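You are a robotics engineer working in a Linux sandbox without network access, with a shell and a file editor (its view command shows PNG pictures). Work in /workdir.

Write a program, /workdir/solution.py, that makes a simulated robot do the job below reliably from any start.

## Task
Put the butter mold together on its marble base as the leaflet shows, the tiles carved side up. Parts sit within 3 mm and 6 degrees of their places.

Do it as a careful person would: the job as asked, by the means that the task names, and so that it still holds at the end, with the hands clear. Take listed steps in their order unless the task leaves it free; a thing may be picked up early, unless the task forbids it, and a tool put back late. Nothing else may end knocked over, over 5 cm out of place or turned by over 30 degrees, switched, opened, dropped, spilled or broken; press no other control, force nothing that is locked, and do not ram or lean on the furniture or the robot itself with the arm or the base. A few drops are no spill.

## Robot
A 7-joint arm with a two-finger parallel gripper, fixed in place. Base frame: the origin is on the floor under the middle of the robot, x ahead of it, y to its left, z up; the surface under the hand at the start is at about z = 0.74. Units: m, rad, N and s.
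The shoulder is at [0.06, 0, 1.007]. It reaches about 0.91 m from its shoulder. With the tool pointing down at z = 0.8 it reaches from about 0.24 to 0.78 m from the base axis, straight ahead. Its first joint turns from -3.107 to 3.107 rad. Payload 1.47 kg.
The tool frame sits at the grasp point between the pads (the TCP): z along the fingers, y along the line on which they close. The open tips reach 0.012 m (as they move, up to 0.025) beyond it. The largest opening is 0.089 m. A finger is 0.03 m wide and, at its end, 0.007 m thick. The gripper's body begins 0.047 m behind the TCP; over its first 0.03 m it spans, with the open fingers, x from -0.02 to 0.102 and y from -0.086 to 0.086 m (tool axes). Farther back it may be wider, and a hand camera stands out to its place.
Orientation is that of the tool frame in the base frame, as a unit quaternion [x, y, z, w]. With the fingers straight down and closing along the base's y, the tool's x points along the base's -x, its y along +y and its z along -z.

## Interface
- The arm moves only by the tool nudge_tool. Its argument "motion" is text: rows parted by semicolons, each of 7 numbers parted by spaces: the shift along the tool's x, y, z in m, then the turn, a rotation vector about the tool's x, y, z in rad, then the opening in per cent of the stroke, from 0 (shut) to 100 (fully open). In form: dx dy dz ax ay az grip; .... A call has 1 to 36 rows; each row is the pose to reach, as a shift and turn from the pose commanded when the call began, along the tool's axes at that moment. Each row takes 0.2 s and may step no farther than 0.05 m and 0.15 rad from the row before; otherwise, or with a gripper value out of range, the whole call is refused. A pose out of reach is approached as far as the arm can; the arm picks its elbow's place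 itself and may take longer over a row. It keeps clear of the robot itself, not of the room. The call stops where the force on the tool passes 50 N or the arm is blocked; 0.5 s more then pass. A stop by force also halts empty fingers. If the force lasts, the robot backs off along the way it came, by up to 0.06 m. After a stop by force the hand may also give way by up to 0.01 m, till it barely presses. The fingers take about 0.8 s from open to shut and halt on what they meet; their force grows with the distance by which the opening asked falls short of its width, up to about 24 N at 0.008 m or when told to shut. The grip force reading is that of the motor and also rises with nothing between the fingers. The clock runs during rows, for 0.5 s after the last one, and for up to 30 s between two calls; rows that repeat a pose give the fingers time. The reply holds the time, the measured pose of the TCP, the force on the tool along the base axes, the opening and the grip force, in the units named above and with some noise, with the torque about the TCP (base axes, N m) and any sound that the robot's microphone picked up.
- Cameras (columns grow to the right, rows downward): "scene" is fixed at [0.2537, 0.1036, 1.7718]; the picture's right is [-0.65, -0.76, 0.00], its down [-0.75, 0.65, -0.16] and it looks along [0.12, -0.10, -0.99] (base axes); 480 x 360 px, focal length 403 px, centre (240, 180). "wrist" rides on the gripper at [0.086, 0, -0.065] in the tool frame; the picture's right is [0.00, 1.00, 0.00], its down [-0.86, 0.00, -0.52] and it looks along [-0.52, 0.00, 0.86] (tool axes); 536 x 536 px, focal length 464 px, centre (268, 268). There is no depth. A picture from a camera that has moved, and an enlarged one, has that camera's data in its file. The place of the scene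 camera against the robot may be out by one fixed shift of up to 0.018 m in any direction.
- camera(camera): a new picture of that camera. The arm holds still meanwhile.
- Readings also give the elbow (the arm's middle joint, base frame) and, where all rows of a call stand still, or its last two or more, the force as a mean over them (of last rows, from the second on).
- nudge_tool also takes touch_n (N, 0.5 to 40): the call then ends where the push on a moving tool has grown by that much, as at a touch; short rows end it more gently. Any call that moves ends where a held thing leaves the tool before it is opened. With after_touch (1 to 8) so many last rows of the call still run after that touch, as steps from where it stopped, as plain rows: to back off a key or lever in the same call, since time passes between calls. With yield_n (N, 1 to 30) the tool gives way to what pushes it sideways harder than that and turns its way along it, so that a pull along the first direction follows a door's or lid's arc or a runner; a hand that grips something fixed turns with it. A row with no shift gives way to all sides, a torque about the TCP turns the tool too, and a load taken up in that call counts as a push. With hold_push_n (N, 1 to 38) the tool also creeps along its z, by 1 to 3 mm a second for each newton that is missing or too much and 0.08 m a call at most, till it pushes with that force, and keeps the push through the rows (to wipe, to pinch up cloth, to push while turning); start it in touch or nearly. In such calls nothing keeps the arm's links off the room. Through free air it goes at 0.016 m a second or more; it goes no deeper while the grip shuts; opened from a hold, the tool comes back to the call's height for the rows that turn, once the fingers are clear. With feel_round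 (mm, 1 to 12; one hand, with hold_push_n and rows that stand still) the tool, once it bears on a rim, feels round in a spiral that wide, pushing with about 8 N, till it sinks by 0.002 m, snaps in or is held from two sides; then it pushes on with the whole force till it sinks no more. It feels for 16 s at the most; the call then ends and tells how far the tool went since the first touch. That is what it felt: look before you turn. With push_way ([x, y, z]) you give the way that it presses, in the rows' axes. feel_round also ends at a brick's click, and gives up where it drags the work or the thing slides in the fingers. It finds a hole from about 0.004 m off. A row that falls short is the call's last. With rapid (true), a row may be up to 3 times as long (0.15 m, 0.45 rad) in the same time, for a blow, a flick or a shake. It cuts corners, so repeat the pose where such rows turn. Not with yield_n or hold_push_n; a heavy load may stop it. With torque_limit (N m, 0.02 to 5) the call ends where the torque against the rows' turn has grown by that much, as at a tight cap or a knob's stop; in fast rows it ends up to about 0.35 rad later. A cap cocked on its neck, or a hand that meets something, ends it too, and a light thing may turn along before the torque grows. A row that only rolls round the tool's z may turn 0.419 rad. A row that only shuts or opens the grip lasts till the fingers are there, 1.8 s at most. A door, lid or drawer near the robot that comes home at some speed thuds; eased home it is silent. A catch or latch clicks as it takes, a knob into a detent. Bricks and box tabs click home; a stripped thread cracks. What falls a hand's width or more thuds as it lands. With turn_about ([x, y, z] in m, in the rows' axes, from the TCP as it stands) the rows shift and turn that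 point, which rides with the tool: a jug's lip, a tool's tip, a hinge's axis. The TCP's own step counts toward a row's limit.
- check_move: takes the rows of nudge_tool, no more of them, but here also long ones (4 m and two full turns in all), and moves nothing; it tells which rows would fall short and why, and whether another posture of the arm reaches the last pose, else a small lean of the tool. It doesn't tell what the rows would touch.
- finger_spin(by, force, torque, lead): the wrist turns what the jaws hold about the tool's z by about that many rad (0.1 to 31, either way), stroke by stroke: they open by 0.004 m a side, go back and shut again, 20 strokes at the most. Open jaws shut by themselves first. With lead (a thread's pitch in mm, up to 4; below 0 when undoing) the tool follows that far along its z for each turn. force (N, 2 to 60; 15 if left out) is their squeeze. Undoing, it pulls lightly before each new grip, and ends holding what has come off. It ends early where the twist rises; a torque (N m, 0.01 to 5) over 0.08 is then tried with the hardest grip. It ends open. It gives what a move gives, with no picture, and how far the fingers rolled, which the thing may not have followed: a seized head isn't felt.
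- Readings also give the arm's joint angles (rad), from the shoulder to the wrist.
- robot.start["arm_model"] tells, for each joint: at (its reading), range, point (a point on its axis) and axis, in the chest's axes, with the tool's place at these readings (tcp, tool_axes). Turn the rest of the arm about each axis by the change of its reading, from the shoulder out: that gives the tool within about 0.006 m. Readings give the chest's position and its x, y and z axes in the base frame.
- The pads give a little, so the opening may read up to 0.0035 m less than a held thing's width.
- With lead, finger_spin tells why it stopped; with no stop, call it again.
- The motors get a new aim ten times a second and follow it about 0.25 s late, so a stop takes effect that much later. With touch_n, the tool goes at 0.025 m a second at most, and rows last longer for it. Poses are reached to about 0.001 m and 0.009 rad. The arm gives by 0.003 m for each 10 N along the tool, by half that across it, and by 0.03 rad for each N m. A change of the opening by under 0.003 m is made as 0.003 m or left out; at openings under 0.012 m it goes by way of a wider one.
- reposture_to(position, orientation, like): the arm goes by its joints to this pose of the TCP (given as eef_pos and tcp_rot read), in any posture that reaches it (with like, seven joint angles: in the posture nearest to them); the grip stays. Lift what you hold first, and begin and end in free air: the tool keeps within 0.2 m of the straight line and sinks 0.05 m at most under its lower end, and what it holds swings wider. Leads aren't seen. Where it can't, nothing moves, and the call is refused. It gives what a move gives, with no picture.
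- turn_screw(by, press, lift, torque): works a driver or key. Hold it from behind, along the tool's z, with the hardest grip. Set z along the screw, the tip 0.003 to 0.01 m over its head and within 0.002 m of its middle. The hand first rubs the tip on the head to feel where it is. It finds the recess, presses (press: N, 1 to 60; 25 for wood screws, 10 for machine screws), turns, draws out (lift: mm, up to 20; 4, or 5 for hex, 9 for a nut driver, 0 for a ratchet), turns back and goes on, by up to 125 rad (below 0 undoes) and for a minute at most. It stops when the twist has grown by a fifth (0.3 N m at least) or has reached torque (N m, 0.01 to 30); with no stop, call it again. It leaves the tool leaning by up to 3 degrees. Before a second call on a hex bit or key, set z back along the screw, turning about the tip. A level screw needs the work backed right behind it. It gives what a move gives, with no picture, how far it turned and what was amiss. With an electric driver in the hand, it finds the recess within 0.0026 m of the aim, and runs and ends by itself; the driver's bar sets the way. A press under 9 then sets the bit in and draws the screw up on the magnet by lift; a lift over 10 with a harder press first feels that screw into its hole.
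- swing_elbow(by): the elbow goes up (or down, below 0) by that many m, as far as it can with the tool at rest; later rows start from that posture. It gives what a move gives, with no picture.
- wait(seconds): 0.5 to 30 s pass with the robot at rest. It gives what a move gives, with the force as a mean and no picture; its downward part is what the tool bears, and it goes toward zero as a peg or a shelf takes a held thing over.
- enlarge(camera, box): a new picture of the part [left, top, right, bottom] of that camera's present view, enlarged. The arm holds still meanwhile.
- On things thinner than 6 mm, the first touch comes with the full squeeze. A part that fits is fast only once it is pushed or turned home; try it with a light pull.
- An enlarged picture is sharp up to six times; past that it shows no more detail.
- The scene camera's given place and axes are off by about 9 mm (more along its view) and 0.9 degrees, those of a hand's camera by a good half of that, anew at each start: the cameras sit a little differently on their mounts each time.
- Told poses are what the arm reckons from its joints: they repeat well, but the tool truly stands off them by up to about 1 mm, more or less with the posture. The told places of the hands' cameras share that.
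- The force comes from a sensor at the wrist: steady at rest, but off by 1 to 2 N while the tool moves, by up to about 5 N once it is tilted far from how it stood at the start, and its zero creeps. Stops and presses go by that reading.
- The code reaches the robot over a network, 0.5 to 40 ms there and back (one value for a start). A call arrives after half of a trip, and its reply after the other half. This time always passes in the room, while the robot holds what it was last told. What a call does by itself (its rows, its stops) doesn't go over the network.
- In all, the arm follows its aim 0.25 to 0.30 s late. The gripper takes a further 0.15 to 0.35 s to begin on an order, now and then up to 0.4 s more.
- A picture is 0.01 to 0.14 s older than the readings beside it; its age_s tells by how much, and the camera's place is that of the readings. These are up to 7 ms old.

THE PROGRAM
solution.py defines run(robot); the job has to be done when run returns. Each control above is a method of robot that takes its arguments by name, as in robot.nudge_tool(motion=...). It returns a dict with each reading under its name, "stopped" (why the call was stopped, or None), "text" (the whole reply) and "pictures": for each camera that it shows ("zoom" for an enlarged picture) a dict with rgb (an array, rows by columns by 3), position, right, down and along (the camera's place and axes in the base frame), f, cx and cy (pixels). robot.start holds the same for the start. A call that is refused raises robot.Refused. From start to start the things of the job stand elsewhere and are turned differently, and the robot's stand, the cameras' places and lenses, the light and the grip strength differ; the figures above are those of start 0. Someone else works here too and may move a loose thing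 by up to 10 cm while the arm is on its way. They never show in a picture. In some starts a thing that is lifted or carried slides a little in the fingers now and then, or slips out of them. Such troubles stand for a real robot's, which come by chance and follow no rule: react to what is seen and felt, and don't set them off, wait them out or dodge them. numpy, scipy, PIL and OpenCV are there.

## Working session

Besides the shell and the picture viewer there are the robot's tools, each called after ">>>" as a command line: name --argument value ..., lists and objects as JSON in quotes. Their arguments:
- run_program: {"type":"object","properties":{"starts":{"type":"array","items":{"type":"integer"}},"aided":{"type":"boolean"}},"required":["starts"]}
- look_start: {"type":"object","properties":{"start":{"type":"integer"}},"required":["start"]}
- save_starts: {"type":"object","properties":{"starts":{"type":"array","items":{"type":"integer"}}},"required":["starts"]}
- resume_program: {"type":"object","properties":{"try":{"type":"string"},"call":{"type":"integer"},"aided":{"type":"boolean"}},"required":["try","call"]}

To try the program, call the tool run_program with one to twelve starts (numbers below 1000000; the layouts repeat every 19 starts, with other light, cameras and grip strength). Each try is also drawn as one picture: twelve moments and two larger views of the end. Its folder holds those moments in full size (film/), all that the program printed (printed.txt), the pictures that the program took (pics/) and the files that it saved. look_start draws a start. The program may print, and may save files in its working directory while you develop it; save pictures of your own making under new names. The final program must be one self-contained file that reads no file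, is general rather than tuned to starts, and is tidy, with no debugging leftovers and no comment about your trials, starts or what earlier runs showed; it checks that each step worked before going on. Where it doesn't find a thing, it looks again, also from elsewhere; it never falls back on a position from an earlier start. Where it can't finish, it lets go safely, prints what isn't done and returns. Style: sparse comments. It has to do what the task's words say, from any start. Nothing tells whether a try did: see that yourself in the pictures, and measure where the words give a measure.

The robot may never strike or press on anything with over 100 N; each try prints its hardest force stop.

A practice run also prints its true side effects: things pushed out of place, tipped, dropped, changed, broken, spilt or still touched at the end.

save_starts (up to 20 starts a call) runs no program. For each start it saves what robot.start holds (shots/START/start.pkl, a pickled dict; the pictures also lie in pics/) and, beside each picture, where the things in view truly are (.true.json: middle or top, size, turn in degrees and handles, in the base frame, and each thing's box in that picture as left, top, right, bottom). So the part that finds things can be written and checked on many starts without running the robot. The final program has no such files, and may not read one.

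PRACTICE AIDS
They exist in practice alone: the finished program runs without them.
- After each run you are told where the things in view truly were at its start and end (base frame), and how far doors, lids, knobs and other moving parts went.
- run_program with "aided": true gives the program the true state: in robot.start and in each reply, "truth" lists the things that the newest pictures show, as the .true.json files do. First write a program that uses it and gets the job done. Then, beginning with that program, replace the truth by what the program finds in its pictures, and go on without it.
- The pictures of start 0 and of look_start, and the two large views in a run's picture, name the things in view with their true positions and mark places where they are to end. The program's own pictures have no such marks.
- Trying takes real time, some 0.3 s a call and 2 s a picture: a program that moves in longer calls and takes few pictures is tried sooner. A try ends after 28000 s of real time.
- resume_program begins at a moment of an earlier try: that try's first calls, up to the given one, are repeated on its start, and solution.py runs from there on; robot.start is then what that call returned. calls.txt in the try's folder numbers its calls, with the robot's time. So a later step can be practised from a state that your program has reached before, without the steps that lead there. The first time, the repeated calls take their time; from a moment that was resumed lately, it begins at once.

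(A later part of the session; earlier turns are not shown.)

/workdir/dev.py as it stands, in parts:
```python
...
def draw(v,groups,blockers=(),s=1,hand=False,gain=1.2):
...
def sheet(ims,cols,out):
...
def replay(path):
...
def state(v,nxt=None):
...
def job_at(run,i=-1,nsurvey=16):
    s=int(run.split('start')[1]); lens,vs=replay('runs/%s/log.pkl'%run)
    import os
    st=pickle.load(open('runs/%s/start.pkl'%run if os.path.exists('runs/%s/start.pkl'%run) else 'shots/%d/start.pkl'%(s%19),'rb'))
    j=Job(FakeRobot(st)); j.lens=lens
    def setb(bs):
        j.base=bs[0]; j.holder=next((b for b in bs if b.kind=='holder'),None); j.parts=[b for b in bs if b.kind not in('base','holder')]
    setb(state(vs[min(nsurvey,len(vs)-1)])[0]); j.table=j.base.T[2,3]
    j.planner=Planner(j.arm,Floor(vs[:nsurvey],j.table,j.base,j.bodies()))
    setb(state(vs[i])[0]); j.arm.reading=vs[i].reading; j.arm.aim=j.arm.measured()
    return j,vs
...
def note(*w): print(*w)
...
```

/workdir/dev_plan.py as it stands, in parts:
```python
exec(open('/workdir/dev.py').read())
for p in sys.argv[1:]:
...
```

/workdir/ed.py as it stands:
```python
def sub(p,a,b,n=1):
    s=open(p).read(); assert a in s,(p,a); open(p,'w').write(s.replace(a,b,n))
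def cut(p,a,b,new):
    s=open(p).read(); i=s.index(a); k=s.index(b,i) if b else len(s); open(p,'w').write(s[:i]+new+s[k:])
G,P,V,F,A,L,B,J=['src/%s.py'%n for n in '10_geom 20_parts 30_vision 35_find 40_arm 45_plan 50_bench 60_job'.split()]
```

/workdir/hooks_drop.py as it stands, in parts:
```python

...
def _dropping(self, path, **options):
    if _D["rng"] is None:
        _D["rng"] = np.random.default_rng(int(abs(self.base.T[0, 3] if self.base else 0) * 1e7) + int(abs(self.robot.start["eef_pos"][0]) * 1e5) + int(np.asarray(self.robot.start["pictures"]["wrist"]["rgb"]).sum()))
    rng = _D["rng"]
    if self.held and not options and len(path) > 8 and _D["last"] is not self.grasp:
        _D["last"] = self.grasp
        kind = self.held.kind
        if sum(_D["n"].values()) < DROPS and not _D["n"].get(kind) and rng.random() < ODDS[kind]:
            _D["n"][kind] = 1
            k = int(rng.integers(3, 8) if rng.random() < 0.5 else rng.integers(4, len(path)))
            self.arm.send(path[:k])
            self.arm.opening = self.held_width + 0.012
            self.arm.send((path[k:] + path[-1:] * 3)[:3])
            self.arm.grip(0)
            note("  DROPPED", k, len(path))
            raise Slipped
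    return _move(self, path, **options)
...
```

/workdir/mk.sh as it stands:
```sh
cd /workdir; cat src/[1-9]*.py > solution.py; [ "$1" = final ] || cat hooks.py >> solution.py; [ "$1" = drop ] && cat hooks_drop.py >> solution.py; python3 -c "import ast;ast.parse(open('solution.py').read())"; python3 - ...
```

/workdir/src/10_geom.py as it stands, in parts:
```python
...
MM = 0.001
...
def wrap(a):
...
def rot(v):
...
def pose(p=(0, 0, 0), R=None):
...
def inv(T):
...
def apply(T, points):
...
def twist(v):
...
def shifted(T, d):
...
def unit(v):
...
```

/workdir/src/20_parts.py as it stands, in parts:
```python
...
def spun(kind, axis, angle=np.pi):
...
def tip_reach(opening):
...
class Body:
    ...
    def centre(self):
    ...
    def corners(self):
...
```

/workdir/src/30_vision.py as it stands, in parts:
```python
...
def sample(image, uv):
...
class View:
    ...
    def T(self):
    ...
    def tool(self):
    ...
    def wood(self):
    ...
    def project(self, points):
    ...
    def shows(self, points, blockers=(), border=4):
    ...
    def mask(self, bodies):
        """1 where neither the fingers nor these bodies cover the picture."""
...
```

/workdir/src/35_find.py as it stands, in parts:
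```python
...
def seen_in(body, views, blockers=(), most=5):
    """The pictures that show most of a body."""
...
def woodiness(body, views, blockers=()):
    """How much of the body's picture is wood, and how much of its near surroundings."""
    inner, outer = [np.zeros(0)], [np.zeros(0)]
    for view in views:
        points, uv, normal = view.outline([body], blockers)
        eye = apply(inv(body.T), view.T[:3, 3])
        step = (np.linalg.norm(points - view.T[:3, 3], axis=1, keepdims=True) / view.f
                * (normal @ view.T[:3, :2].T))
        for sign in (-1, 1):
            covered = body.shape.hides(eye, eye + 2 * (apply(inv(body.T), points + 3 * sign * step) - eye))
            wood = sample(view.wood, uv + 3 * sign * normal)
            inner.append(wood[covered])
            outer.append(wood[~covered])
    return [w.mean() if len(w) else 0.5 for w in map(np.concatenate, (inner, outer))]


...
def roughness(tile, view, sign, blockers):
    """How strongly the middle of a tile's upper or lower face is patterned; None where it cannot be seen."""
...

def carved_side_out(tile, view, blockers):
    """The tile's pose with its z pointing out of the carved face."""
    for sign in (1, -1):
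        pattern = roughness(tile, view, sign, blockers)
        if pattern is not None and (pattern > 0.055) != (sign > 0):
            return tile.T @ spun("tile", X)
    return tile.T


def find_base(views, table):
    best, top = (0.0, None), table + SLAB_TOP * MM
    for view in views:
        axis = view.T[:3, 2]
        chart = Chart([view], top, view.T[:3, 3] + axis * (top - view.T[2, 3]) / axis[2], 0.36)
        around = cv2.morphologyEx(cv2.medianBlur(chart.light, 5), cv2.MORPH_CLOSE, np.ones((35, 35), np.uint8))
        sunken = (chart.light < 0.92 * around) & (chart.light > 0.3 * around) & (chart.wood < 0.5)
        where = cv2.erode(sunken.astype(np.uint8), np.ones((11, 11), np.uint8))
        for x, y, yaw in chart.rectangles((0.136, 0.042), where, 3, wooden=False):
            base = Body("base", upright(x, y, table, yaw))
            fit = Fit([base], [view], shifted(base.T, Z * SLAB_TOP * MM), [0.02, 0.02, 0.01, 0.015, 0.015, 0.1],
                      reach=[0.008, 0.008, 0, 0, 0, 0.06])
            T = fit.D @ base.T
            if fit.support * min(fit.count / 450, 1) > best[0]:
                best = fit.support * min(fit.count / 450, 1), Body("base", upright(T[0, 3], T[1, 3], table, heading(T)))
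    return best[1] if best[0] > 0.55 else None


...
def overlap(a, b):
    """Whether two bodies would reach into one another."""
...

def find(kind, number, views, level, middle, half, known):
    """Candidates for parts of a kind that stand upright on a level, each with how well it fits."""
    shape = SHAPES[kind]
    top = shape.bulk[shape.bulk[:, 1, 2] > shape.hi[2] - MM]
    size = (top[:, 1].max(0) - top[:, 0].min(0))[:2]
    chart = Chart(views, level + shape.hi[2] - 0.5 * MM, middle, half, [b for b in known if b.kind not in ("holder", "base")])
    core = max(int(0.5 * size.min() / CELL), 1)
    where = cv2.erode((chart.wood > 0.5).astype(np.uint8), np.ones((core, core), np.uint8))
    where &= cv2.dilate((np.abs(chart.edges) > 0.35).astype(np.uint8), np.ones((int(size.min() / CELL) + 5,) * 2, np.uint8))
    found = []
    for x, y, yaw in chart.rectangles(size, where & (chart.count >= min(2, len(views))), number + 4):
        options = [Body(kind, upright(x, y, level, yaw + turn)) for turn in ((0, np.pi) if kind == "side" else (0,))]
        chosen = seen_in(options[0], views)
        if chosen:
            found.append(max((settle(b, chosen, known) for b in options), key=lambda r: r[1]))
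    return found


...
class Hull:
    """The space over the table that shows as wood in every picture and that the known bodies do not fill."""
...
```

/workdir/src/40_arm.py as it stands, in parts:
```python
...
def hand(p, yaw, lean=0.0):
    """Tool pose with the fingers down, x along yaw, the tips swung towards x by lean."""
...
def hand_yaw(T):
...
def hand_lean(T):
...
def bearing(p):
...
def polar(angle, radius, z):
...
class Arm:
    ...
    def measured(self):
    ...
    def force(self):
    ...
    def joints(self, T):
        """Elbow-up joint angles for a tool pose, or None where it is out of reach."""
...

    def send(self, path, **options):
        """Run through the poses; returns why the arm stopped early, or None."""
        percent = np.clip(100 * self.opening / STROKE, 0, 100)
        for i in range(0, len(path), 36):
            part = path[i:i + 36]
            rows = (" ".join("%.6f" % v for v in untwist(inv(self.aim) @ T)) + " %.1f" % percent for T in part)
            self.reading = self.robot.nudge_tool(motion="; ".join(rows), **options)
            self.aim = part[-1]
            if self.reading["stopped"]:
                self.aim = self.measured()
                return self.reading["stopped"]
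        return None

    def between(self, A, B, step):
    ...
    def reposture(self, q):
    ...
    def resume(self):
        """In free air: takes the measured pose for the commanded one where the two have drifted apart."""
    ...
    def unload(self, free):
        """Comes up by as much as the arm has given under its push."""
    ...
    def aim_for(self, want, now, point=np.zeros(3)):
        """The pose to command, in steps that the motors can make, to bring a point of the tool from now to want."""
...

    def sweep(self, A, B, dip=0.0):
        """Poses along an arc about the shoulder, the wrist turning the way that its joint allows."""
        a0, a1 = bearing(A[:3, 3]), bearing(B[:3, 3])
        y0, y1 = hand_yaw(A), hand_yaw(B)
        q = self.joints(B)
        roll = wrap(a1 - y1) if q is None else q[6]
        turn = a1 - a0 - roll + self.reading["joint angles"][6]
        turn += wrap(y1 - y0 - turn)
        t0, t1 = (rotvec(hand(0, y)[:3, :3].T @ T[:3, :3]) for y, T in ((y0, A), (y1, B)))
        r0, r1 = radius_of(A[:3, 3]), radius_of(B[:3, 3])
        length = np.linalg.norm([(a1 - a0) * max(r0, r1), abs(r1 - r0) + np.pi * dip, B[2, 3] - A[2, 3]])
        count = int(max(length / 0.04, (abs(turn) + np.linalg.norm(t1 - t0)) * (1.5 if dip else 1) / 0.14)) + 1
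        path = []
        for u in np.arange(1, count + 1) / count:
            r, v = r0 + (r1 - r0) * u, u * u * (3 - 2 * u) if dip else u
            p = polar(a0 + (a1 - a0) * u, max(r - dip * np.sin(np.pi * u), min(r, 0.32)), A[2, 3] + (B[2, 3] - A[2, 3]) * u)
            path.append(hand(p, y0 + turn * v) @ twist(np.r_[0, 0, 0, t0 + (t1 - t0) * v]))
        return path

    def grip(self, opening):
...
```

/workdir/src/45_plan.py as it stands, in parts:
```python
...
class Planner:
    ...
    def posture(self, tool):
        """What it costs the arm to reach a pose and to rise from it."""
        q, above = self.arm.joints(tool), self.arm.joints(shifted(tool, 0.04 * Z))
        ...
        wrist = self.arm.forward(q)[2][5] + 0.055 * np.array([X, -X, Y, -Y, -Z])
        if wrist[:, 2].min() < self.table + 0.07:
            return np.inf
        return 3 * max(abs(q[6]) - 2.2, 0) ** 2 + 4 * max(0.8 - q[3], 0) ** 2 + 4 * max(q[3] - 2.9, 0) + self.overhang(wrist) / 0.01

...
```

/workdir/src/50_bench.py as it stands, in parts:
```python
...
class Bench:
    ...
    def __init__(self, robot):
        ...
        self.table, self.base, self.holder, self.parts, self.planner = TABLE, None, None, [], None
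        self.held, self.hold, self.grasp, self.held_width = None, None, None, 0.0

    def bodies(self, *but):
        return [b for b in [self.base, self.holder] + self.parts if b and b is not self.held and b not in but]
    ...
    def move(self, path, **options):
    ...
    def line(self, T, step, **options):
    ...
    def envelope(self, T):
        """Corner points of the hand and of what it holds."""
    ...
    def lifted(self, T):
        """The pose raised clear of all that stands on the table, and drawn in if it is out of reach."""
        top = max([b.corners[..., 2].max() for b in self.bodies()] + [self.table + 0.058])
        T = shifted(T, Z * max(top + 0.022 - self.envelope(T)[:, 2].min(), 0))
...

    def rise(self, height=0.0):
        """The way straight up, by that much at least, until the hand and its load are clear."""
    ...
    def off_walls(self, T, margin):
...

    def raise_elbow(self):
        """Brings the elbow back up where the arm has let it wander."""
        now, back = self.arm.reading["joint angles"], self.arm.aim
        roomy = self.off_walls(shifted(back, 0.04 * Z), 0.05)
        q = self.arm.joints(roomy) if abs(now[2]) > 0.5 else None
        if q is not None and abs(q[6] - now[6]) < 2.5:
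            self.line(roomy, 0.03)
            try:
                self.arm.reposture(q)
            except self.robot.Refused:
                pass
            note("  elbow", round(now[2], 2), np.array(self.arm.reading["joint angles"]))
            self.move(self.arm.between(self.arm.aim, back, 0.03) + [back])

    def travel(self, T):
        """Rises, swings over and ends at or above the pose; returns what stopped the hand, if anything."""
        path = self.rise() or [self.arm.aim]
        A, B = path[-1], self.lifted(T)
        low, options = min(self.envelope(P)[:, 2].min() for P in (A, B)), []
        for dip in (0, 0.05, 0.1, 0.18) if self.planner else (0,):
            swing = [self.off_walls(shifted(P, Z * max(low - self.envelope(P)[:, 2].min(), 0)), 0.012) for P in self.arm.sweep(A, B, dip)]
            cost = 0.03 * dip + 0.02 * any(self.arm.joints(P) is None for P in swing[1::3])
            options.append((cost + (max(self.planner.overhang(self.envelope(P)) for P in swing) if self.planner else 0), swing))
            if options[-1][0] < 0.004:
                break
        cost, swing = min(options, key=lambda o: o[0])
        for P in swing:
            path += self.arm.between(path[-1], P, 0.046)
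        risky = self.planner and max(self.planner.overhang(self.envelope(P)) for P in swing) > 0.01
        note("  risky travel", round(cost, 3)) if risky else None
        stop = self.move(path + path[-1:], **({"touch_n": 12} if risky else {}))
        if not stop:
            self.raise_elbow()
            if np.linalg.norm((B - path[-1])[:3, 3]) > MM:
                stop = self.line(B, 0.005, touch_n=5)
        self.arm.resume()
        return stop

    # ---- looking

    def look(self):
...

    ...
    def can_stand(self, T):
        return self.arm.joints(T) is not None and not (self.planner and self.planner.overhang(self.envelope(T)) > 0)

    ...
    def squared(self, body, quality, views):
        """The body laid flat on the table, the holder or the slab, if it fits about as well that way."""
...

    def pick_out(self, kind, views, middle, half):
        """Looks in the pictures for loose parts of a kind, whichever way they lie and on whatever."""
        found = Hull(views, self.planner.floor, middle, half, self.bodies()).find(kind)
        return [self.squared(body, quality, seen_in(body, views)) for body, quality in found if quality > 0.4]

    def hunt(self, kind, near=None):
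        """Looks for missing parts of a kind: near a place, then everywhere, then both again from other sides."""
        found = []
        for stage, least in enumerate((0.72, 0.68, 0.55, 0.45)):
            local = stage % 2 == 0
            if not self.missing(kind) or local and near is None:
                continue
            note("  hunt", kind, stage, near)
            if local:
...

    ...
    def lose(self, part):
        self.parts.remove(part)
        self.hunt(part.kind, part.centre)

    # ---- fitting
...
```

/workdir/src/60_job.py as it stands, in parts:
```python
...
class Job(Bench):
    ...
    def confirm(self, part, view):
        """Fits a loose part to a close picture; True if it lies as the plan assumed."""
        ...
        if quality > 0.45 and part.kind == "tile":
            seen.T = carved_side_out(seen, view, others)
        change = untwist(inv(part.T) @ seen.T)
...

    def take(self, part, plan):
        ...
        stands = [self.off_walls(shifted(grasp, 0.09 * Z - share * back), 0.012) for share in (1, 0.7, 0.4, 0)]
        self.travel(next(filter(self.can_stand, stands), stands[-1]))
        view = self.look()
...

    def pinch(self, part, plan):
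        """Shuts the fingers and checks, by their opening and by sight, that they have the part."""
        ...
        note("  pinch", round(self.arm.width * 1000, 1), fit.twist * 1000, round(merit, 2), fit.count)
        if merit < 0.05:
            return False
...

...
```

```bash
cd /workdir && cat > /tmp/a1.py <<'E'
exec(open('/workdir/dev.py').read())
for run,idx in (('018_start40',range(108,120)),('018_start48',range(120,132)),('018_start56',range(48,53))):
    j,vs=job_at(run)
    print(run,j.arm.limits.T)
    for i in idx:
        r=vs[i].reading; T=vs[i].tool
        print(i,T[:3,3],'lean %.0f turn %.0f'%(np.degrees(hand_lean(T)),np.degrees(wrap(hand_yaw(T)-bearing(T[:3,3])))),np.array(r['joint angles']),j.arm.joints(T))
ims=[]
for run,i in (('018_start42',41),('018_start42',43),('018_start50',78),('018_start56',172),('018_start38',75),('018_start40',113)):
    lens,vs=replay('runs/%s/log.pkl'%run); ims.append(draw(vs[i],[]))
sheet(ims,3,'a.png')
E
python3 /tmp/a1.py
```

```text
018_start40 [[-3.05 -2.02 -3.05 -0.05 -3.05 -1.66 -3.05]
 [ 3.05  2.06  3.05  3.16  3.05  3.11  3.05]]
108 [0.59 0.24 0.89] lean 0 turn 27 [ 0.43  0.44  0.01  1.69 -0.01  1.01 -0.47] [ 0.44  0.44  0.    1.69 -0.    1.01 -0.47]
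109 [0.59 0.25 0.8 ] lean 0 turn 27 [ 0.42  0.58  0.02  1.75 -0.01  0.81 -0.46] [ 0.44  0.58  0.    1.75 -0.    0.81 -0.47]
110 [0.34 0.5  0.9 ] lean 1 turn 71 [ 0.7   0.44  0.43  1.69 -0.18  1.05 -1.12] [ 1.06  0.41  0.    1.7   0.02  1.04 -1.26]
111 [0.34 0.5  0.87] lean 1 turn 71 [ 0.71  0.49  0.41  1.73 -0.21  0.97 -1.11] [ 1.06  0.45  0.    1.74  0.02  0.95 -1.26]
112 [0.34 0.5  0.89] lean -0 turn 71 [ 0.69  0.44  0.44  1.71 -0.21  1.03 -1.1 ] [ 1.07  0.41  0.    1.72 -0.    1.02 -1.24]
113 [0.58 0.26 0.87] lean 0 turn 115 [ 0.18  0.49  0.34  1.7  -0.19  0.99 -1.88] [ 0.47  0.47  0.    1.7  -0.    0.98 -2.  ]
114 [0.63 0.3  0.98] lean 6 turn -0 [ 0.46  0.52  0.04  1.31 -0.02  1.21  0.02] [ 0.49  0.52  0.    1.31 -0.    1.21  0.01]
115 [0.43 0.2  0.93] lean 63 turn -0 [ 0.5  -0.06 -0.01  3.03  0.01 -0.93 -0.  ] [ 0.49 -0.06  0.    3.03  0.01 -0.92 -0.  ]
116 [0.47 0.37 0.93] lean 63 turn -85 [ 1.17  1.33 -0.26  0.48  2.34 -1.67 -1.27] [ 1.13  0.53  0.    1.69 -1.02  1.51  2.27]
117 [0.48 0.36 0.94] lean 58 turn -86 [ 1.12  1.31 -0.25  0.44  2.4  -1.67 -1.31] [ 1.07  0.49  0.    1.69 -0.96  1.46  2.24]
118 [0.55 0.3  0.9 ] lean 10 turn -72 [ 0.6   1.17  0.15  0.43  2.83 -1.51 -1.76] [ 0.6   0.37  0.    1.78 -0.21  0.95  1.43]
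119 [0.5  0.28 1.06] lean 22 turn -107 [ 0.78  0.84 -0.06  0.6   2.75 -1.65 -1.15] [ 0.75  0.1   0.    1.73 -0.46  1.31  2.17]
018_start48 [[-3.05 -2.02 -3.05 -0.05 -3.05 -1.66 -3.05]
 [ 3.05  2.06  3.05  3.16  3.05  3.11  3.05]]
120 [ 0.43 -0.21  0.86] lean 0 turn -63 [-0.28  0.02 -0.24  2.36  0.    0.76  1.09] [-0.52  0.02  0.    2.36 -0.01  0.76  1.1 ]
121 [ 0.43 -0.21  0.77] lean -0 turn -63 [-0.3   0.24 -0.21  2.41  0.11  0.5   1.  ] [-0.52  0.23  0.    2.41  0.01  0.5   1.08]
122 [0.49 0.15 0.87] lean -0 turn -19 [ 0.14  0.09  0.19  2.22 -0.02  0.83  0.35] [ 0.33  0.09  0.    2.22 -0.    0.83  0.33]
123 [0.49 0.14 0.86] lean -15 turn -108 [0.13 0.07 0.09 2.31 0.37 0.74 1.52] [0.22 0.07 0.   2.31 0.38 0.74 1.51]
124 [0.49 0.14 0.76] lean -15 turn -108 [0.13 0.31 0.12 2.34 0.48 0.48 1.39] [0.25 0.31 0.   2.34 0.55 0.49 1.33]
125 [0.5  0.17 0.88] lean 75 turn 129 [ 2.57 -1.49 -1.83  1.13 -0.21  2.   -1.93] [ 0.03  1.03  0.    1.09  0.67  2.17 -2.56]
126 [0.49 0.17 0.87] lean -0 turn 38 [ 0.43  0.09 -0.04  2.21  0.01  0.84 -0.67] [ 0.39  0.09  0.    2.22 -0.    0.83 -0.66]
127 [0.5  0.02 0.93] lean 63 turn 94 [-0.07  0.36 -0.38  1.94  0.97  1.69 -2.49] [-0.4   0.33  0.    1.96  0.89  1.6  -2.44]
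128 [0.48 0.24 0.99] lean 6 turn 67 [ 0.46 -0.    0.01  2.    0.11  1.11 -1.26] [ 0.47 -0.    0.    2.    0.11  1.11 -1.26]
129 [0.54 0.2  0.99] lean 6 turn 0 [ 0.43  0.09 -0.04  1.9   0.01  1.05 -0.01] [ 0.39  0.09  0.    1.9   0.    1.05 -0.  ]
130 [0.33 0.18 0.93] lean 63 turn -34 [ 0.73 -0.85  0.28  3.1  -1.4   0.66  2.09] [ 1.03 -0.82  0.    3.09 -1.5   0.88  2.12]
131 [0.49 0.16 0.87] lean 60 turn 108 [ 2.86 -1.35 -2.26  0.86 -3.08 -1.64  1.13] [-0.01  0.59  0.    1.72  0.74  1.65 -2.54]
018_start56 [[-3.05 -2.02 -3.05 -0.05 -3.05 -1.66 -3.05]
 [ 3.05  2.06  3.05  3.16  3.05  3.11  3.05]]
48 [0.26 0.63 0.86] lean -15 turn 141 [ 1.35  0.62 -0.04  1.55 -0.2   0.79 -2.28] [ 1.31  0.62  0.    1.55 -0.24  0.79 -2.26]
49 [0.26 0.63 0.77] lean -15 turn 141 [ 1.37  0.78 -0.08  1.58 -0.22  0.6  -2.24] [ 1.31  0.78  0.    1.58 -0.31  0.61 -2.18]
50 [0.16 0.55 0.93] lean 75 turn -109 [ 1.87  1.03 -0.2   0.98 -0.83  2.    2.2 ] [ 1.77  1.02  0.    0.97 -0.97  2.06  2.25]
51 [0.16 0.55 0.99] lean 75 turn -109 [ 1.88  0.97 -0.24  0.94 -0.86  2.05  2.11] [ 1.77  0.96  0.    0.93 -1.01  2.12  2.16]
52 [0.03 0.53 0.93] lean 63 turn -91 [ 1.84  0.55  0.23  1.66 -1.05  1.66  2.35] [ 2.03  0.54  0.    1.67 -0.96  1.58  2.31]
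```

View /workdir/v/a.png

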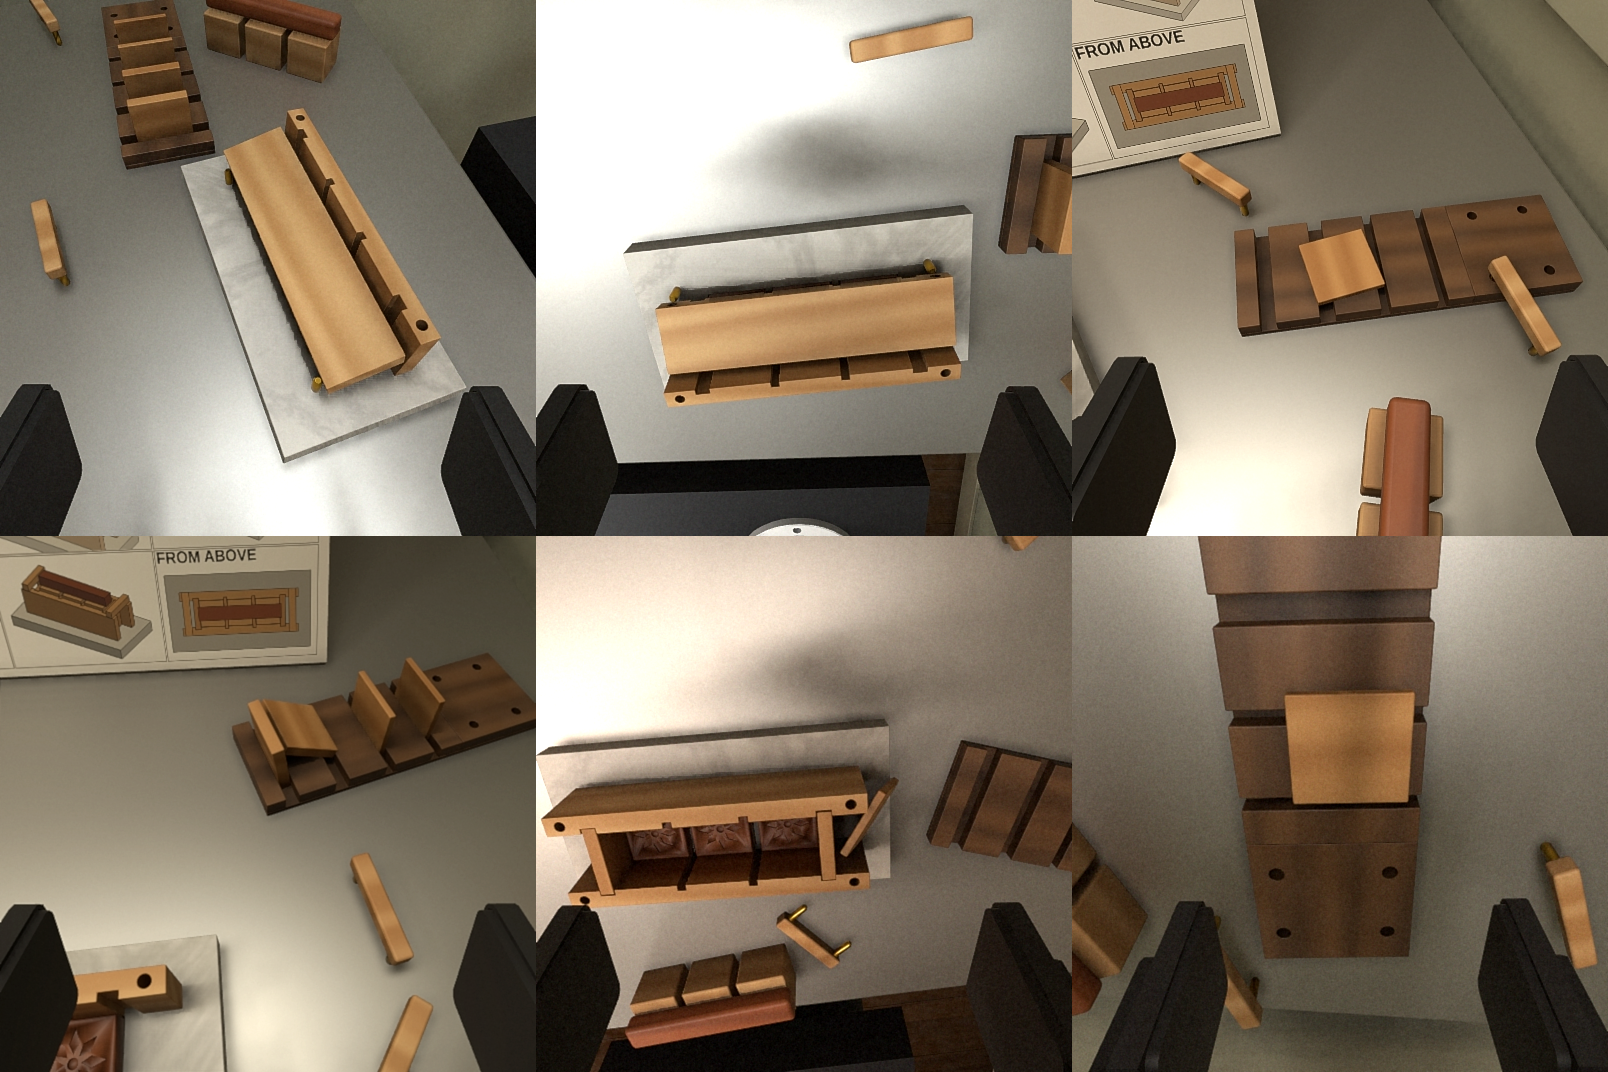

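```bash
cd /workdir && rm -rf src_v3 && cp -r src src_v3 && cat > /tmp/a2.py <<'E'
exec(open('/workdir/dev.py').read())
j,vs=job_at('018_start43')
for i in range(16):
    r=vs[i].reading; T=vs[i].tool
    print(i,'lean %.0f turn %.0f'%(np.degrees(hand_lean(T)),np.degrees(wrap(hand_yaw(T)-bearing(T[:3,3])))),np.array(r['joint angles']),j.arm.joints(T))
for r in (0.17,0.2,0.25,0.3,0.4,0.5,0.6,0.7):
    print(r,[ (lambda q: None if q is None else np.round(q[3:6],1).tolist())(j.arm.joints(hand(polar(0,r,0.77),t,l))) for t,l in ((0,0),(0,-0.26),(1.57,0.26),(0.7,1.05),(1.2,1.05),(1.57,1.3),(1.9,1.3))])
E
python3 /tmp/a2.py; grep -h "blocked" runs/0*/notes.txt | cut -c1-130 | sed 's/\[[0-9]*\]//; s/row [0-9]*//' | sort | uniq -c
```

```text
0 lean 49 turn 0 [ 0.64 -1.21  0.34  2.82  0.69  0.72 -0.49] [ 1.07 -1.15  0.    2.86 -0.    0.58  0.  ]
1 lean 49 turn 0 [ 0.34 -1.18  0.28  2.83  0.56  0.67 -0.4 ] [ 0.66 -1.14  0.    2.85  0.01  0.58 -0.01]
2 lean 49 turn 0 [ 0.02 -1.16  0.21  2.84  0.43  0.63 -0.31] [ 0.26 -1.14  0.    2.85  0.01  0.58 -0.01]
3 lean 49 turn 0 [-0.31 -1.16  0.16  2.85  0.32  0.61 -0.23] [-0.13 -1.14  0.    2.86 -0.    0.58 -0.  ]
4 lean 49 turn -0 [-0.36 -1.16 -0.16  2.84 -0.31  0.62  0.22] [-0.54 -1.14  0.    2.85  0.01  0.59 -0.01]
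5 lean 23 turn -0 [-0.28 -0.99 -0.15  2.64 -0.2   1.1   0.18] [-0.51 -0.98  0.    2.65 -0.    1.08  0.  ]
6 lean 23 turn 0 [ 0.05 -0.98 -0.03  2.65 -0.04  1.07  0.03] [ 0.01 -0.98  0.    2.65 -0.    1.07  0.  ]
7 lean 23 turn 0 [ 0.38 -0.98  0.1   2.64  0.13  1.09 -0.11] [ 0.53 -0.98  0.    2.64 -0.    1.08 -0.  ]
8 lean 23 turn 0 [ 0.71 -1.01  0.23  2.64  0.28  1.11 -0.25] [ 1.05 -0.98  0.    2.65 -0.    1.07  0.  ]
9 lean 12 turn -118 [-0.64  0.06  0.92  2.   -0.23  1.23  2.24] [ 0.26  0.04  0.    2.   -0.18  1.22  2.21]
10 lean 49 turn -84 [ 0.15  0.02  0.54  1.84 -0.81  1.6   1.98] [ 0.69  0.02  0.    1.84 -0.8   1.59  1.97]
11 lean 11 turn -33 [ 0.08 -0.05  0.16  2.15 -0.14  0.88  0.69] [ 0.24 -0.04  0.    2.15 -0.15  0.88  0.7 ]
12 lean 43 turn -0 [ 0.29 -0.68 -0.06  2.57 -0.07  0.51  0.06] [ 0.23 -0.67  0.    2.57  0.    0.5  -0.  ]
13 lean 11 turn 32 [ 0.59 -0.04 -0.37  2.15  0.13  0.88 -0.68] [ 0.22 -0.04  0.    2.14  0.15  0.88 -0.7 ]
14 lean 49 turn 84 [ 0.52  0.02 -0.76  1.84  0.82  1.6  -1.99] [-0.23  0.02  0.    1.84  0.81  1.59 -1.98]
15 lean 11 turn 118 [ 0.72  0.04 -0.53  1.99  0.2   1.23 -2.22] [ 0.2   0.04  0.    1.99  0.18  1.23 -2.2 ]
0.17 [None, [3.1, -0.0, 0.7], None, None, None, None, None]
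0.2 [None, [3.0, -0.0, 0.7], [3.1, 0.5, 0.6], None, [2.9, 1.0, 1.1], None, [2.4, 0.6, 1.5]]
0.25 [[3.0, -0.0, 0.4], [2.8, -0.0, 0.7], [3.0, 0.6, 0.5], None, [2.8, 1.1, 1.1], [2.5, 0.8, 1.4], [2.3, 0.6, 1.5]]
0.3 [[2.9, -0.0, 0.4], [2.6, -0.0, 0.7], [2.8, 0.6, 0.5], [2.9, 1.8, 1.0], [2.7, 1.2, 1.1], [2.3, 0.9, 1.4], [2.1, 0.7, 1.6]]
0.4 [[2.5, -0.0, 0.5], [2.3, -0.0, 0.8], [2.5, 0.5, 0.6], [2.7, 1.9, 1.0], [2.4, 1.3, 1.1], [2.0, 1.0, 1.5], [1.8, 0.8, 1.7]]
0.5 [[2.1, 0.0, 0.6], [1.8, 0.0, 1.0], [2.1, 0.4, 0.7], [2.4, 2.0, 0.9], [2.1, 1.3, 1.1], [1.7, 1.1, 1.6], [1.3, 0.8, 1.8]]
0.6 [[1.7, 0.0, 0.8], [1.3, 0.0, 1.3], [1.6, 0.3, 0.9], [2.0, 1.9, 0.8], [1.7, 1.3, 1.1], [1.2, 1.1, 1.6], None]
0.7 [[1.0, 0.0, 1.1], None, [0.9, 0.3, 1.2], [1.6, 1.8, 0.7], [1.2, 1.2, 1.2], None, None]
      4    stopped: stopped in : the arm was blocked (arm near the robot's body); the commanded pose is now the measured one [ 0
      3    stopped: stopped in : the arm was blocked (arm near the robot's body); the commanded pose is now the measured one [ 0.
      1    stopped: stopped in : the arm was blocked (arm near the robot's body); the commanded pose is now the measured one [0.3
```

```bash
cd /workdir && cat > /tmp/e1.py <<'E'
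from ed import *
sub(A,'''    def send(self, path, **options):''','''    def strain(self, T):
        """By how much a pose turns the wrist towards flipping over or folding against the forearm."""
        q = self.joints(T)
        return np.inf if q is None else max(0.25 - q[5], q[5] - 1.9, abs(q[4]) - 1.7, 0)

    def send(self, path, **options):''')
sub(A,'''    def sweep(self, A, B, dip=0.0):
        """Poses along an arc about the shoulder, the wrist turning the way that its joint allows."""''','''    def sweep(self, A, B, dip, straighten):
        """Poses along an arc about the shoulder, drawn in by dip midway, the wrist turning the way that its joint allows."""''')
sub(A,'''        count = int(max(length / 0.04, (abs(turn) + np.linalg.norm(t1 - t0)) * (1.5 if dip else 1) / 0.14)) + 1
''','''        bend = np.linalg.norm(t0) + np.linalg.norm(t1) if straighten else np.linalg.norm(t1 - t0)
        count = int(max(length / 0.04, (abs(turn) + bend) * (1.5 if dip else 1) / 0.14)) + 1
''')
sub(A,'''            path.append(hand(p, y0 + turn * v) @ twist(np.r_[0, 0, 0, t0 + (t1 - t0) * v]))''','''            tilt = t0 * max(1 - 3 * u, 0) + t1 * max(3 * u - 2, 0) if straighten else t0 + (t1 - t0) * v
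            path.append(hand(p, y0 + turn * v) @ pose(R=rot(tilt)))''')
sub(L,'''        if wrist[:, 2].min() < self.table + 0.07:
            return np.inf
        return 3 * max(abs(q[6]) - 2.2, 0) ** 2 + 4 * max(0.8 - q[3], 0) ** 2 + 4 * max(q[3] - 2.9, 0) + self.overhang(wrist) / 0.01''','''        if wrist[:, 2].min() < self.table + 0.07 or q[5] < 0.2 or above[5] > 1.85 or abs(q[4]) > 1.75:
            return np.inf
        return 3 * max(abs(q[6]) - 2.2, 0) ** 2 + 4 * max(0.8 - q[3], 0) ** 2 + 4 * max(q[3] - 2.9, 0) + self.overhang(wrist) / 0.01''')
cut(B,'''    def raise_elbow(self):''','''    # ---- looking''','''    def raise_elbow(self):
        """Brings the arm back into its usual posture where it has wandered from it."""
        now, back = np.array(self.arm.reading["joint angles"]), self.arm.aim
        usual = self.arm.joints(back)
        if usual is None or abs(now[2]) < 0.5 and abs(now[4] - usual[4]) < 1.2:
            return
        wide = np.abs(now - usual).max() > 1.6
        roomy = self.off_walls(self.lifted(shifted(back, (0.15 if wide else 0.04) * Z)), 0.2 if wide else 0.05)
        q = self.arm.joints(roomy)
        if q is not None:
            self.line(roomy, 0.03)
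            try:
                self.arm.reposture(q)
            except self.robot.Refused as why:
                note("  REFUSED", why)
            note("  WIDE" if wide else "  elbow", now, np.array(self.arm.reading["joint angles"]))
            self.move(self.arm.between(self.arm.aim, back, 0.03) + [back])

    def travel(self, T):
        """Rises, swings over and ends at or above the pose; returns what stopped the hand, if anything."""
        path = self.rise() or [self.arm.aim]
        A, B = path[-1], self.lifted(T)
        low, options = min(self.envelope(P)[:, 2].min() for P in (A, B)), []
        for dip, straighten in product((0, 0.05, 0.1, 0.18), (False, True)):
            swing = [self.off_walls(shifted(P, Z * max(low - self.envelope(P)[:, 2].min(), 0)), 0.012)
                     for P in self.arm.sweep(A, B, dip, straighten)]
            overhang = max(self.planner.overhang(self.envelope(P)) for P in swing) if self.planner else 0
            strain = min(max(map(self.arm.strain, swing[::2])), 0.5)
            options.append((overhang + 0.04 * strain + 0.03 * dip + 0.001 * straighten, overhang, swing))
            if options[-1][0] < 0.004:
                break
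        cost, overhang, swing = min(options, key=lambda o: o[0])
        for P in swing:
            path += self.arm.between(path[-1], P, 0.046)
        note("  risky travel", round(cost, 3), round(overhang, 3)) if cost > 0.01 else None
        stop = self.move(path + path[-1:], **({"touch_n": 12} if overhang > 0.01 else {}))
        if not stop:
            self.raise_elbow()
            if np.linalg.norm((B - path[-1])[:3, 3]) > MM:
                stop = self.line(B, 0.005, touch_n=5)
        self.arm.resume()
        return stop

''')
sub(B,'''        return self.arm.joints(T) is not None and not (self.planner''','''        return self.arm.strain(T) == 0 and not (self.planner''')
sub(B,'''        self.held, self.hold, self.grasp, self.held_width = None, None, None, 0.0
''','''        self.held, self.hold, self.grasp, self.held_width = None, None, None, 0.0
        self.headroom = 0.058
''')
sub(B,'''[self.table + 0.058])''','''[self.table + self.headroom])''')
sub(B,'''        self.parts.remove(part)
        self.hunt(part.kind, part.centre)
''','''        usual = self.headroom
        self.headroom = max(np.ptp(part.corners[..., 2]), usual)
        self.parts.remove(part)
        self.hunt(part.kind, part.centre)
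        self.headroom = usual
''')
# support test, tiles' side
sub(F,'''def find(kind, number, views''','''def footing(body, others, table):
    """1 if the body could rest as it is on the table and the others, 0.5 if it merely touches them, else 0."""
    points = np.r_[apply(body.T, body.shape.points), body.corners.reshape(-1, 3)]
    gaps = points[:, 2] - table
    for other in others:
        local = apply(inv(other.T), points)[:, None]
        outside = np.maximum(np.maximum(other.shape.boxes[:, 0] - local, local - other.shape.boxes[:, 1]), 0)
        gaps = np.minimum(gaps, np.linalg.norm(outside, axis=2).min(1))
    feet = (points[gaps < 0.003, :2] / MM).astype(np.float32)
    if not len(feet) or gaps.min() < -0.004:
        return 0
    return 1 if cv2.pointPolygonTest(cv2.convexHull(feet), tuple(body.centre[:2] / MM), True) > -5 else 0.5


def find(kind, number, views''')
sub(F,'''            wood = sample(view.wood, uv + 3 * sign * normal)
            inner.append(wood[covered])
            outer.append(wood[~covered])''','''            inner.append(sample(view.wood, uv + 3 * sign * normal)[covered])
            outer.append(sample(view.wood * bare, uv + 3 * sign * normal)[~covered])''')
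sub(F,'''        eye = apply(inv(body.T), view.T[:3, 3])
        step =''','''        eye, bare = apply(inv(body.T), view.T[:3, 3]), view.mask(blockers)
        step =''')
cut(B,'''    def pick_out(self''','''    def hunt(self''','''    def pick_out(self, kind, views, middle, half):
        """Looks in the pictures for loose parts of a kind, whichever way they lie and on whatever."""
        found = []
        for body, quality in Hull(views, self.planner.floor, middle, half, self.bodies()).find(kind):
            if quality > 0.4:
                near = seen_in(body, views)
                body, quality = self.squared(body, quality, near)
                if kind == "tile":
                    body.T = carved_side_out(body, near, self.bodies())
                found.append((body, quality - 0.6 * (1 - footing(body, self.bodies(), self.table))))
        return found

''')
cut(F,'''def carved_side_out''','''def find_base''','''def carved_side_out(tile, views, blockers):
    """The tile's pose with its z pointing out of the carved face."""
    for view, sign in product(views, (1, -1)):
        pattern = roughness(tile, view, sign, blockers)
        if pattern is not None:
            return tile.T if (pattern > 0.055) == (sign > 0) else tile.T @ spun("tile", X)
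    return tile.T


''')
sub(J,'carved_side_out(seen, view, others)','carved_side_out(seen, [view], others)')
cut(J,'''        self.travel(next(filter(self.can_stand, stands), stands[-1]))''','''    def pinch(self''','''        if self.travel(next(filter(self.can_stand, stands), stands[-1])):
            self.planner.failed.append(grasp)
            return False
        view = self.look()
        if not self.confirm(part, view):
            return False
        grasp = part.T @ plan.grip
        target = arm.aim_for(grasp, view.tool)
        above = self.lifted(target)
        path = arm.between(arm.aim, above, 0.005) + arm.between(above, target, 0.005)
        stop = self.move(path, touch_n=5)
        arrived = np.linalg.norm((arm.measured() - grasp)[:3, 3]) < 0.0025
        note("  approach stopped", (stop or "")[:60], arm.force, (arm.measured() - grasp)[:3, 3] * 1000) if stop or not arrived else None
        if arrived and np.ptp(part.corners[..., 2]) < 0.007:
            self.touch_down(plan)
        if arrived and self.pinch(part, plan):
            return True
        self.planner.failed.append(grasp)
        self.move([arm.aim] if arrived else arm.between(arm.aim, min(path, key=lambda T: abs(np.linalg.norm((T - arm.aim)[:3, 3]) - 0.02) + (T[2, 3] < arm.aim[2, 3] - MM)), 0.005))
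        arm.grip(max(plan.width + plan.spare, arm.width))
        self.move(self.rise(0.05))
        return False

    def touch_down(self, plan):
        """Sets the fingertips so that, as they shut, they sweep the surface on which a thin part lies."""
        arm, free = self.arm, self.arm.force[2]
        stop = self.line(shifted(arm.aim, -0.007 * Z), MM, touch_n=3)
        note("  touch down", bool(stop), arm.force, arm.measured()[2, 3] * 1000)
        arm.unload(free)
        self.move([shifted(arm.aim, Z * MM * np.round((tip_reach(plan.width) - tip_reach(arm.width)) / MM - 0.3))] * 2)

''')
sub(J,'''        self.move([arm.aim] if arrived else arm.between(arm.aim, min(path, key=lambda T: abs(np.linalg.norm((T - arm.aim)[:3, 3]) - 0.02) + (T[2, 3] < arm.aim[2, 3] - MM)), 0.005))
''','')
sub(J,"        if merit < 0.05:","        if merit < 0.05 and fit.count > 20:")
E
python3 /tmp/e1.py && cat > /tmp/a3.py <<'E'
exec(open('/workdir/dev.py').read())
for run,kind,idx in (('018_start50','divider',range(77,81)),('018_start56','end',range(171,175)),('018_start38','divider',range(74,78)),('018_start40','divider',range(92,96)),('018_start40','end',range(56,60)),('018_start42','side',range(41,45)),('018_start40','tile',range(22,26)),('018_start44','tile',range(17,20))):
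    j,vs=job_at(run,idx[0]); V=[vs[i] for i in idx]
    axis=[v.T for v in V]; A=sum(np.eye(3)-np.outer(T[:3,2],T[:3,2]) for T in axis); b=sum((np.eye(3)-np.outer(T[:3,2],T[:3,2]))@T[:3,3] for T in axis); mid=np.linalg.solve(A,b)
    t=time.time(); f=sorted(j.pick_out(kind,V,mid,0.2),key=lambda r:-r[1])
    print(run,kind,mid,'%.0fs'%(time.time()-t)); last=[]
    for b,q in f:
        if any(np.linalg.norm(b.centre-c)<0.004 for c in last): continue
        last.append(b.centre); print('   ',b.centre*1000,b.T[2,:3],round(q,2),footing(b,j.bodies(),j.table),any(overlap(b,o) for o in j.bodies()))
        if len(last)>2: break
E
python3 /tmp/a3.py
```

```text
018_start50 divider [0.59 0.29 0.77] 13s
    [587.35 291.67 759.02] [-0.  1. -0.] 0.78 1 False
    [483.6  217.21 802.84] [-0.08  0.02  1.  ] 0.5 1 False
018_start56 end [0.53 0.36 0.77] 9s
    [591.49 384.   766.89] [ 0.02  0.89 -0.46] 0.75 1 False
    [665.73 480.   767.45] [-0.22  0.68 -0.7 ] 0.19 0.5 False
    [556.52 176.16 795.22] [ 0.61  0.77 -0.19] 0.19 0.5 True
018_start38 divider [ 0.47 -0.07  0.76] 10s
    [ 467.16 -111.36  785.58] [ 0.95  0.31 -0.06] 0.53 1 False
    [467.79  21.56 798.41] [-0.87  0.13 -0.47] 0.52 1 False
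    [467.09  19.53 792.68] [ 0.7   0.18 -0.69] 0.49 1 True
018_start40 divider [0.53 0.32 0.77] 11s
    [572.86 268.92 758.25] [0. 1. 0.] 0.89 1 False
    [573.03 269.28 764.16] [-0.15  0.97  0.21] 0.55 1 False
    [477.99 149.02 780.58] [ 1.  0. -0.] 0.48 1 True
018_start40 end [0.3  0.47 0.76] 8s
    [132.7  380.72 761.46] [ 0.75  0.65 -0.11] 0.45 0.5 False
    [127.93 383.98 760.27] [ 0.76  0.65 -0.  ] 0.31 0.5 False
    [139.7  378.93 765.65] [-0.3   0.65  0.69] 0.16 0.5 False
018_start42 side [ 0.4  -0.01  0.77] 22s
    [375.56 -16.52 787.38] [ 0.01  0.98 -0.21] 0.73 1 False
    [376.67 -18.39 784.01] [ 0.06  0.98 -0.19] 0.41 1 True
018_start40 tile [0.13 0.47 0.76] 13s
    [179.   526.13 747.97] [-0. -0.  1.] 1.0 1 False
    [180.04 525.27 751.82] [0.01 0.47 0.88] -0.08 0 False
018_start44 tile [0.54 0.28 0.76] 9s
    [542.57 329.72 749.37] [ 0. -0.  1.] 0.99 1 False
```

```bash
cd /workdir && cat > /tmp/a4.py <<'E'
exec(open('/workdir/dev.py').read())
def face(v,b,n=96):
    eye=apply(inv(b.T),v.T[:3,3]); y=np.sign(eye[1])*b.shape.hi[1]
    u=np.linspace(-0.022,0.022,n); P=apply(b.T,[(x,y,0.024-z) for z in u for x in u])
    im=sample(np.asarray(v.rgb,np.float32),v.project(P)).reshape(n,n,3); g=im.mean(2); g=(g/g.mean()-1)*500+128
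    return np.repeat(np.clip(cv2.resize(g,None,fx=1.5,fy=1.5),0,255).astype(np.uint8)[...,None],3,2)
ims=[]
for run in ('018_start43','018_start48','018_start40','018_start50','018_start44'):
    lens,vs=replay('runs/%s/log.pkl'%run); row=[]
    bs,_=state(vs[17])
    for b in [b for b in bs if b.kind in('end','divider')]:
        best=max(vs[:45],key=lambda v:abs(unit(v.T[:3,3]-b.centre)@b.T[:3,1])*v.shows(b.corners[0]).all()/np.linalg.norm(v.T[:3,3]-b.centre)**.5*v.shows(apply(b.T,[(x,s*0.006,0.03) for x in(-.02,0,.02) for s in [np.sign(apply(inv(b.T),v.T[:3,3])[1])]]),[o for o in bs if o is not b]).mean())
        row.append(face(best,b))
    for i in range(17,len(vs)-1):
        bs,held=state(vs[i],vs[i+1])
        for b in bs:
            if b.kind in('end','divider') and abs(b.T[2,1])>.9 and np.linalg.norm(b.centre-vs[i].tool[:3,3])<0.16 and vs[i].shows(b.corners[0]).all() and len(row)<10 and not held:
                im=face(vs[i],b); cv2.putText(im,'%d'%i,(3,15),0,.5,(255,0,0),1); row.append(im)
    ims+=row+[np.zeros_like(row[0])]*(10-len(row))
sheet(ims,10,'a.png')
E
python3 /tmp/a4.py
```

```text
(no output)
```

View /workdir/v/a.png

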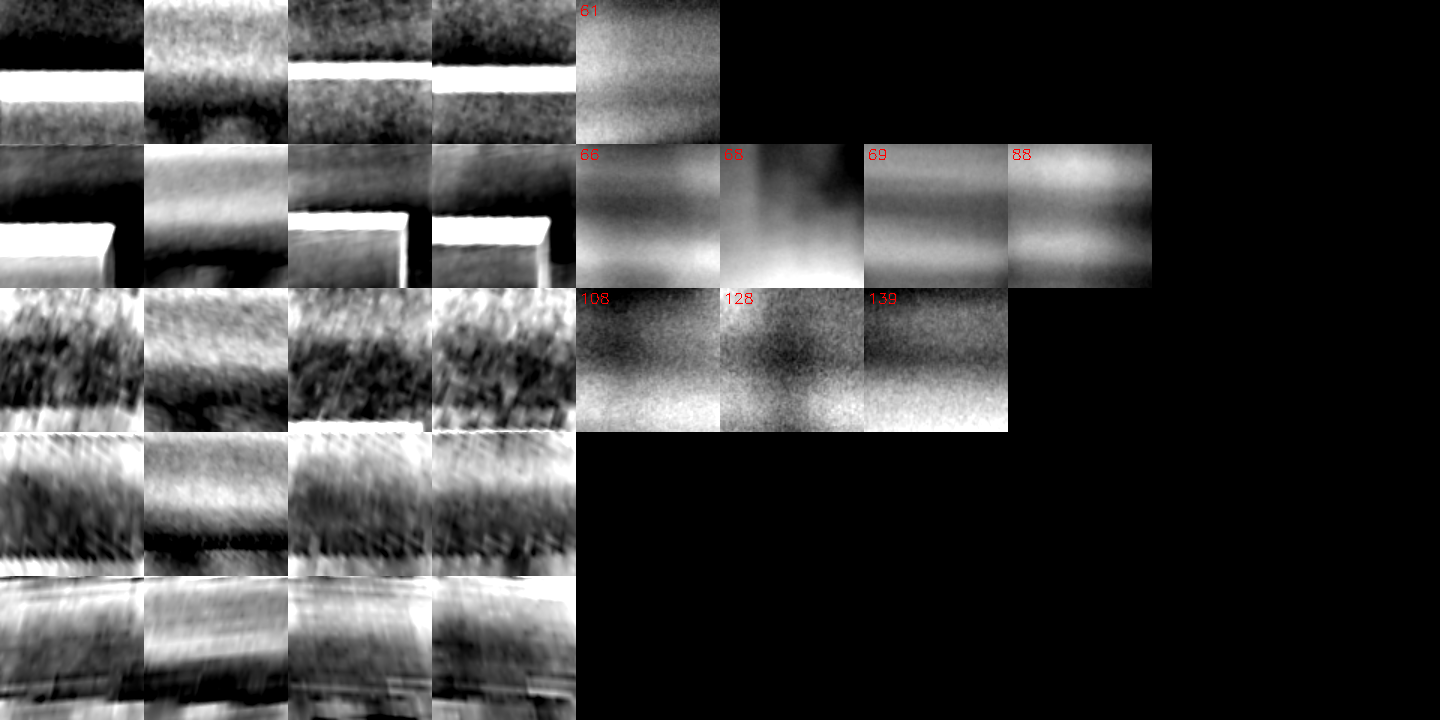

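```bash
cd /workdir && for r in runs/018_start{43,48,40}; do grep -A4 -E "^\[[0-9]+\] (end|divider) .* w4[89] " $r/notes.txt | grep -E "pinch|w4" | cut -c1-110; done; sh mk.sh drop; sed -i 's/k = int(rng.integers(3, 8) if rng.random() < 0.5 else/k = int(rng.integers(2, 9) if rng.random() < 0.7 else/' hooks_drop.py; sh mk.sh drop
```

```text
[60] end [481.5  13.1 744.7] seat None cost 3.8 lean -15 > 75 +y +z w49 t 351.6
[62]   pinch 49.2 [ 0.5  0.  -0.2  0.5  1.5  0.9] 0.93 164
[65] end [ 443.3 -227.9  744.4] seat None cost 6.0 lean -0 > -0 +y +y w48 t 458.8
[67]   pinch 48.1 [-0.3  0.   0.1  0.6  6.2  1.6] 0.9 141
[68] end [576.2  95.8 744.6] seat None cost 3.7 lean -15 > 75 +y +z w49 t 487.4
[70]   pinch 49.2 [0.4 0.  0.2 0.5 4.  2. ] 0.68 168
[87] divider [ 549.1 -162.4  742.6] seat None cost 5.4 lean -15 > 75 +y +z w49 t 632.4
[89]   pinch 49.2 [ 0.3  0.1  0.2  0.5  3.8 -1.3] 0.69 161
[64] end [123.6 390.8 762.2] seat None cost 2.3 lean 4 > 45 +z +z w49 t 419.2
[112] divider [572.8 268.9 758.2] seat None cost 7.7 lean -0 > -0 +y +y w49 t 736.4
[117] divider [570.9 267.2 758.9] seat None cost 6.9 lean -15 > 75 +y +z w49 t 764.3
[122] divider [570.9 267.2 758.4] seat None cost 7.7 lean 0 > -0 +y +y w49 t 794.9
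[127] divider [572.2 268.4 758.8] seat None cost 6.9 lean -15 > 75 +y +z w49 t 842.1
[129]   pinch 49.3 [ 0.5 -0.3  0.1  0.8  1.9  1.8] 0.78 170
[133] divider [454.  442.2 742.6] seat None cost 5.3 lean -15 > 75 +y +z w49 t 892.2
[138] divider [454.1 442.  742.9] seat None cost 6.3 lean -15 > 75 +y +z w49 t 933.5
[140]   pinch 49.3 [-0.1 -0.3  0.1 -1.1 -1.6 -1.4] 0.79 170
```

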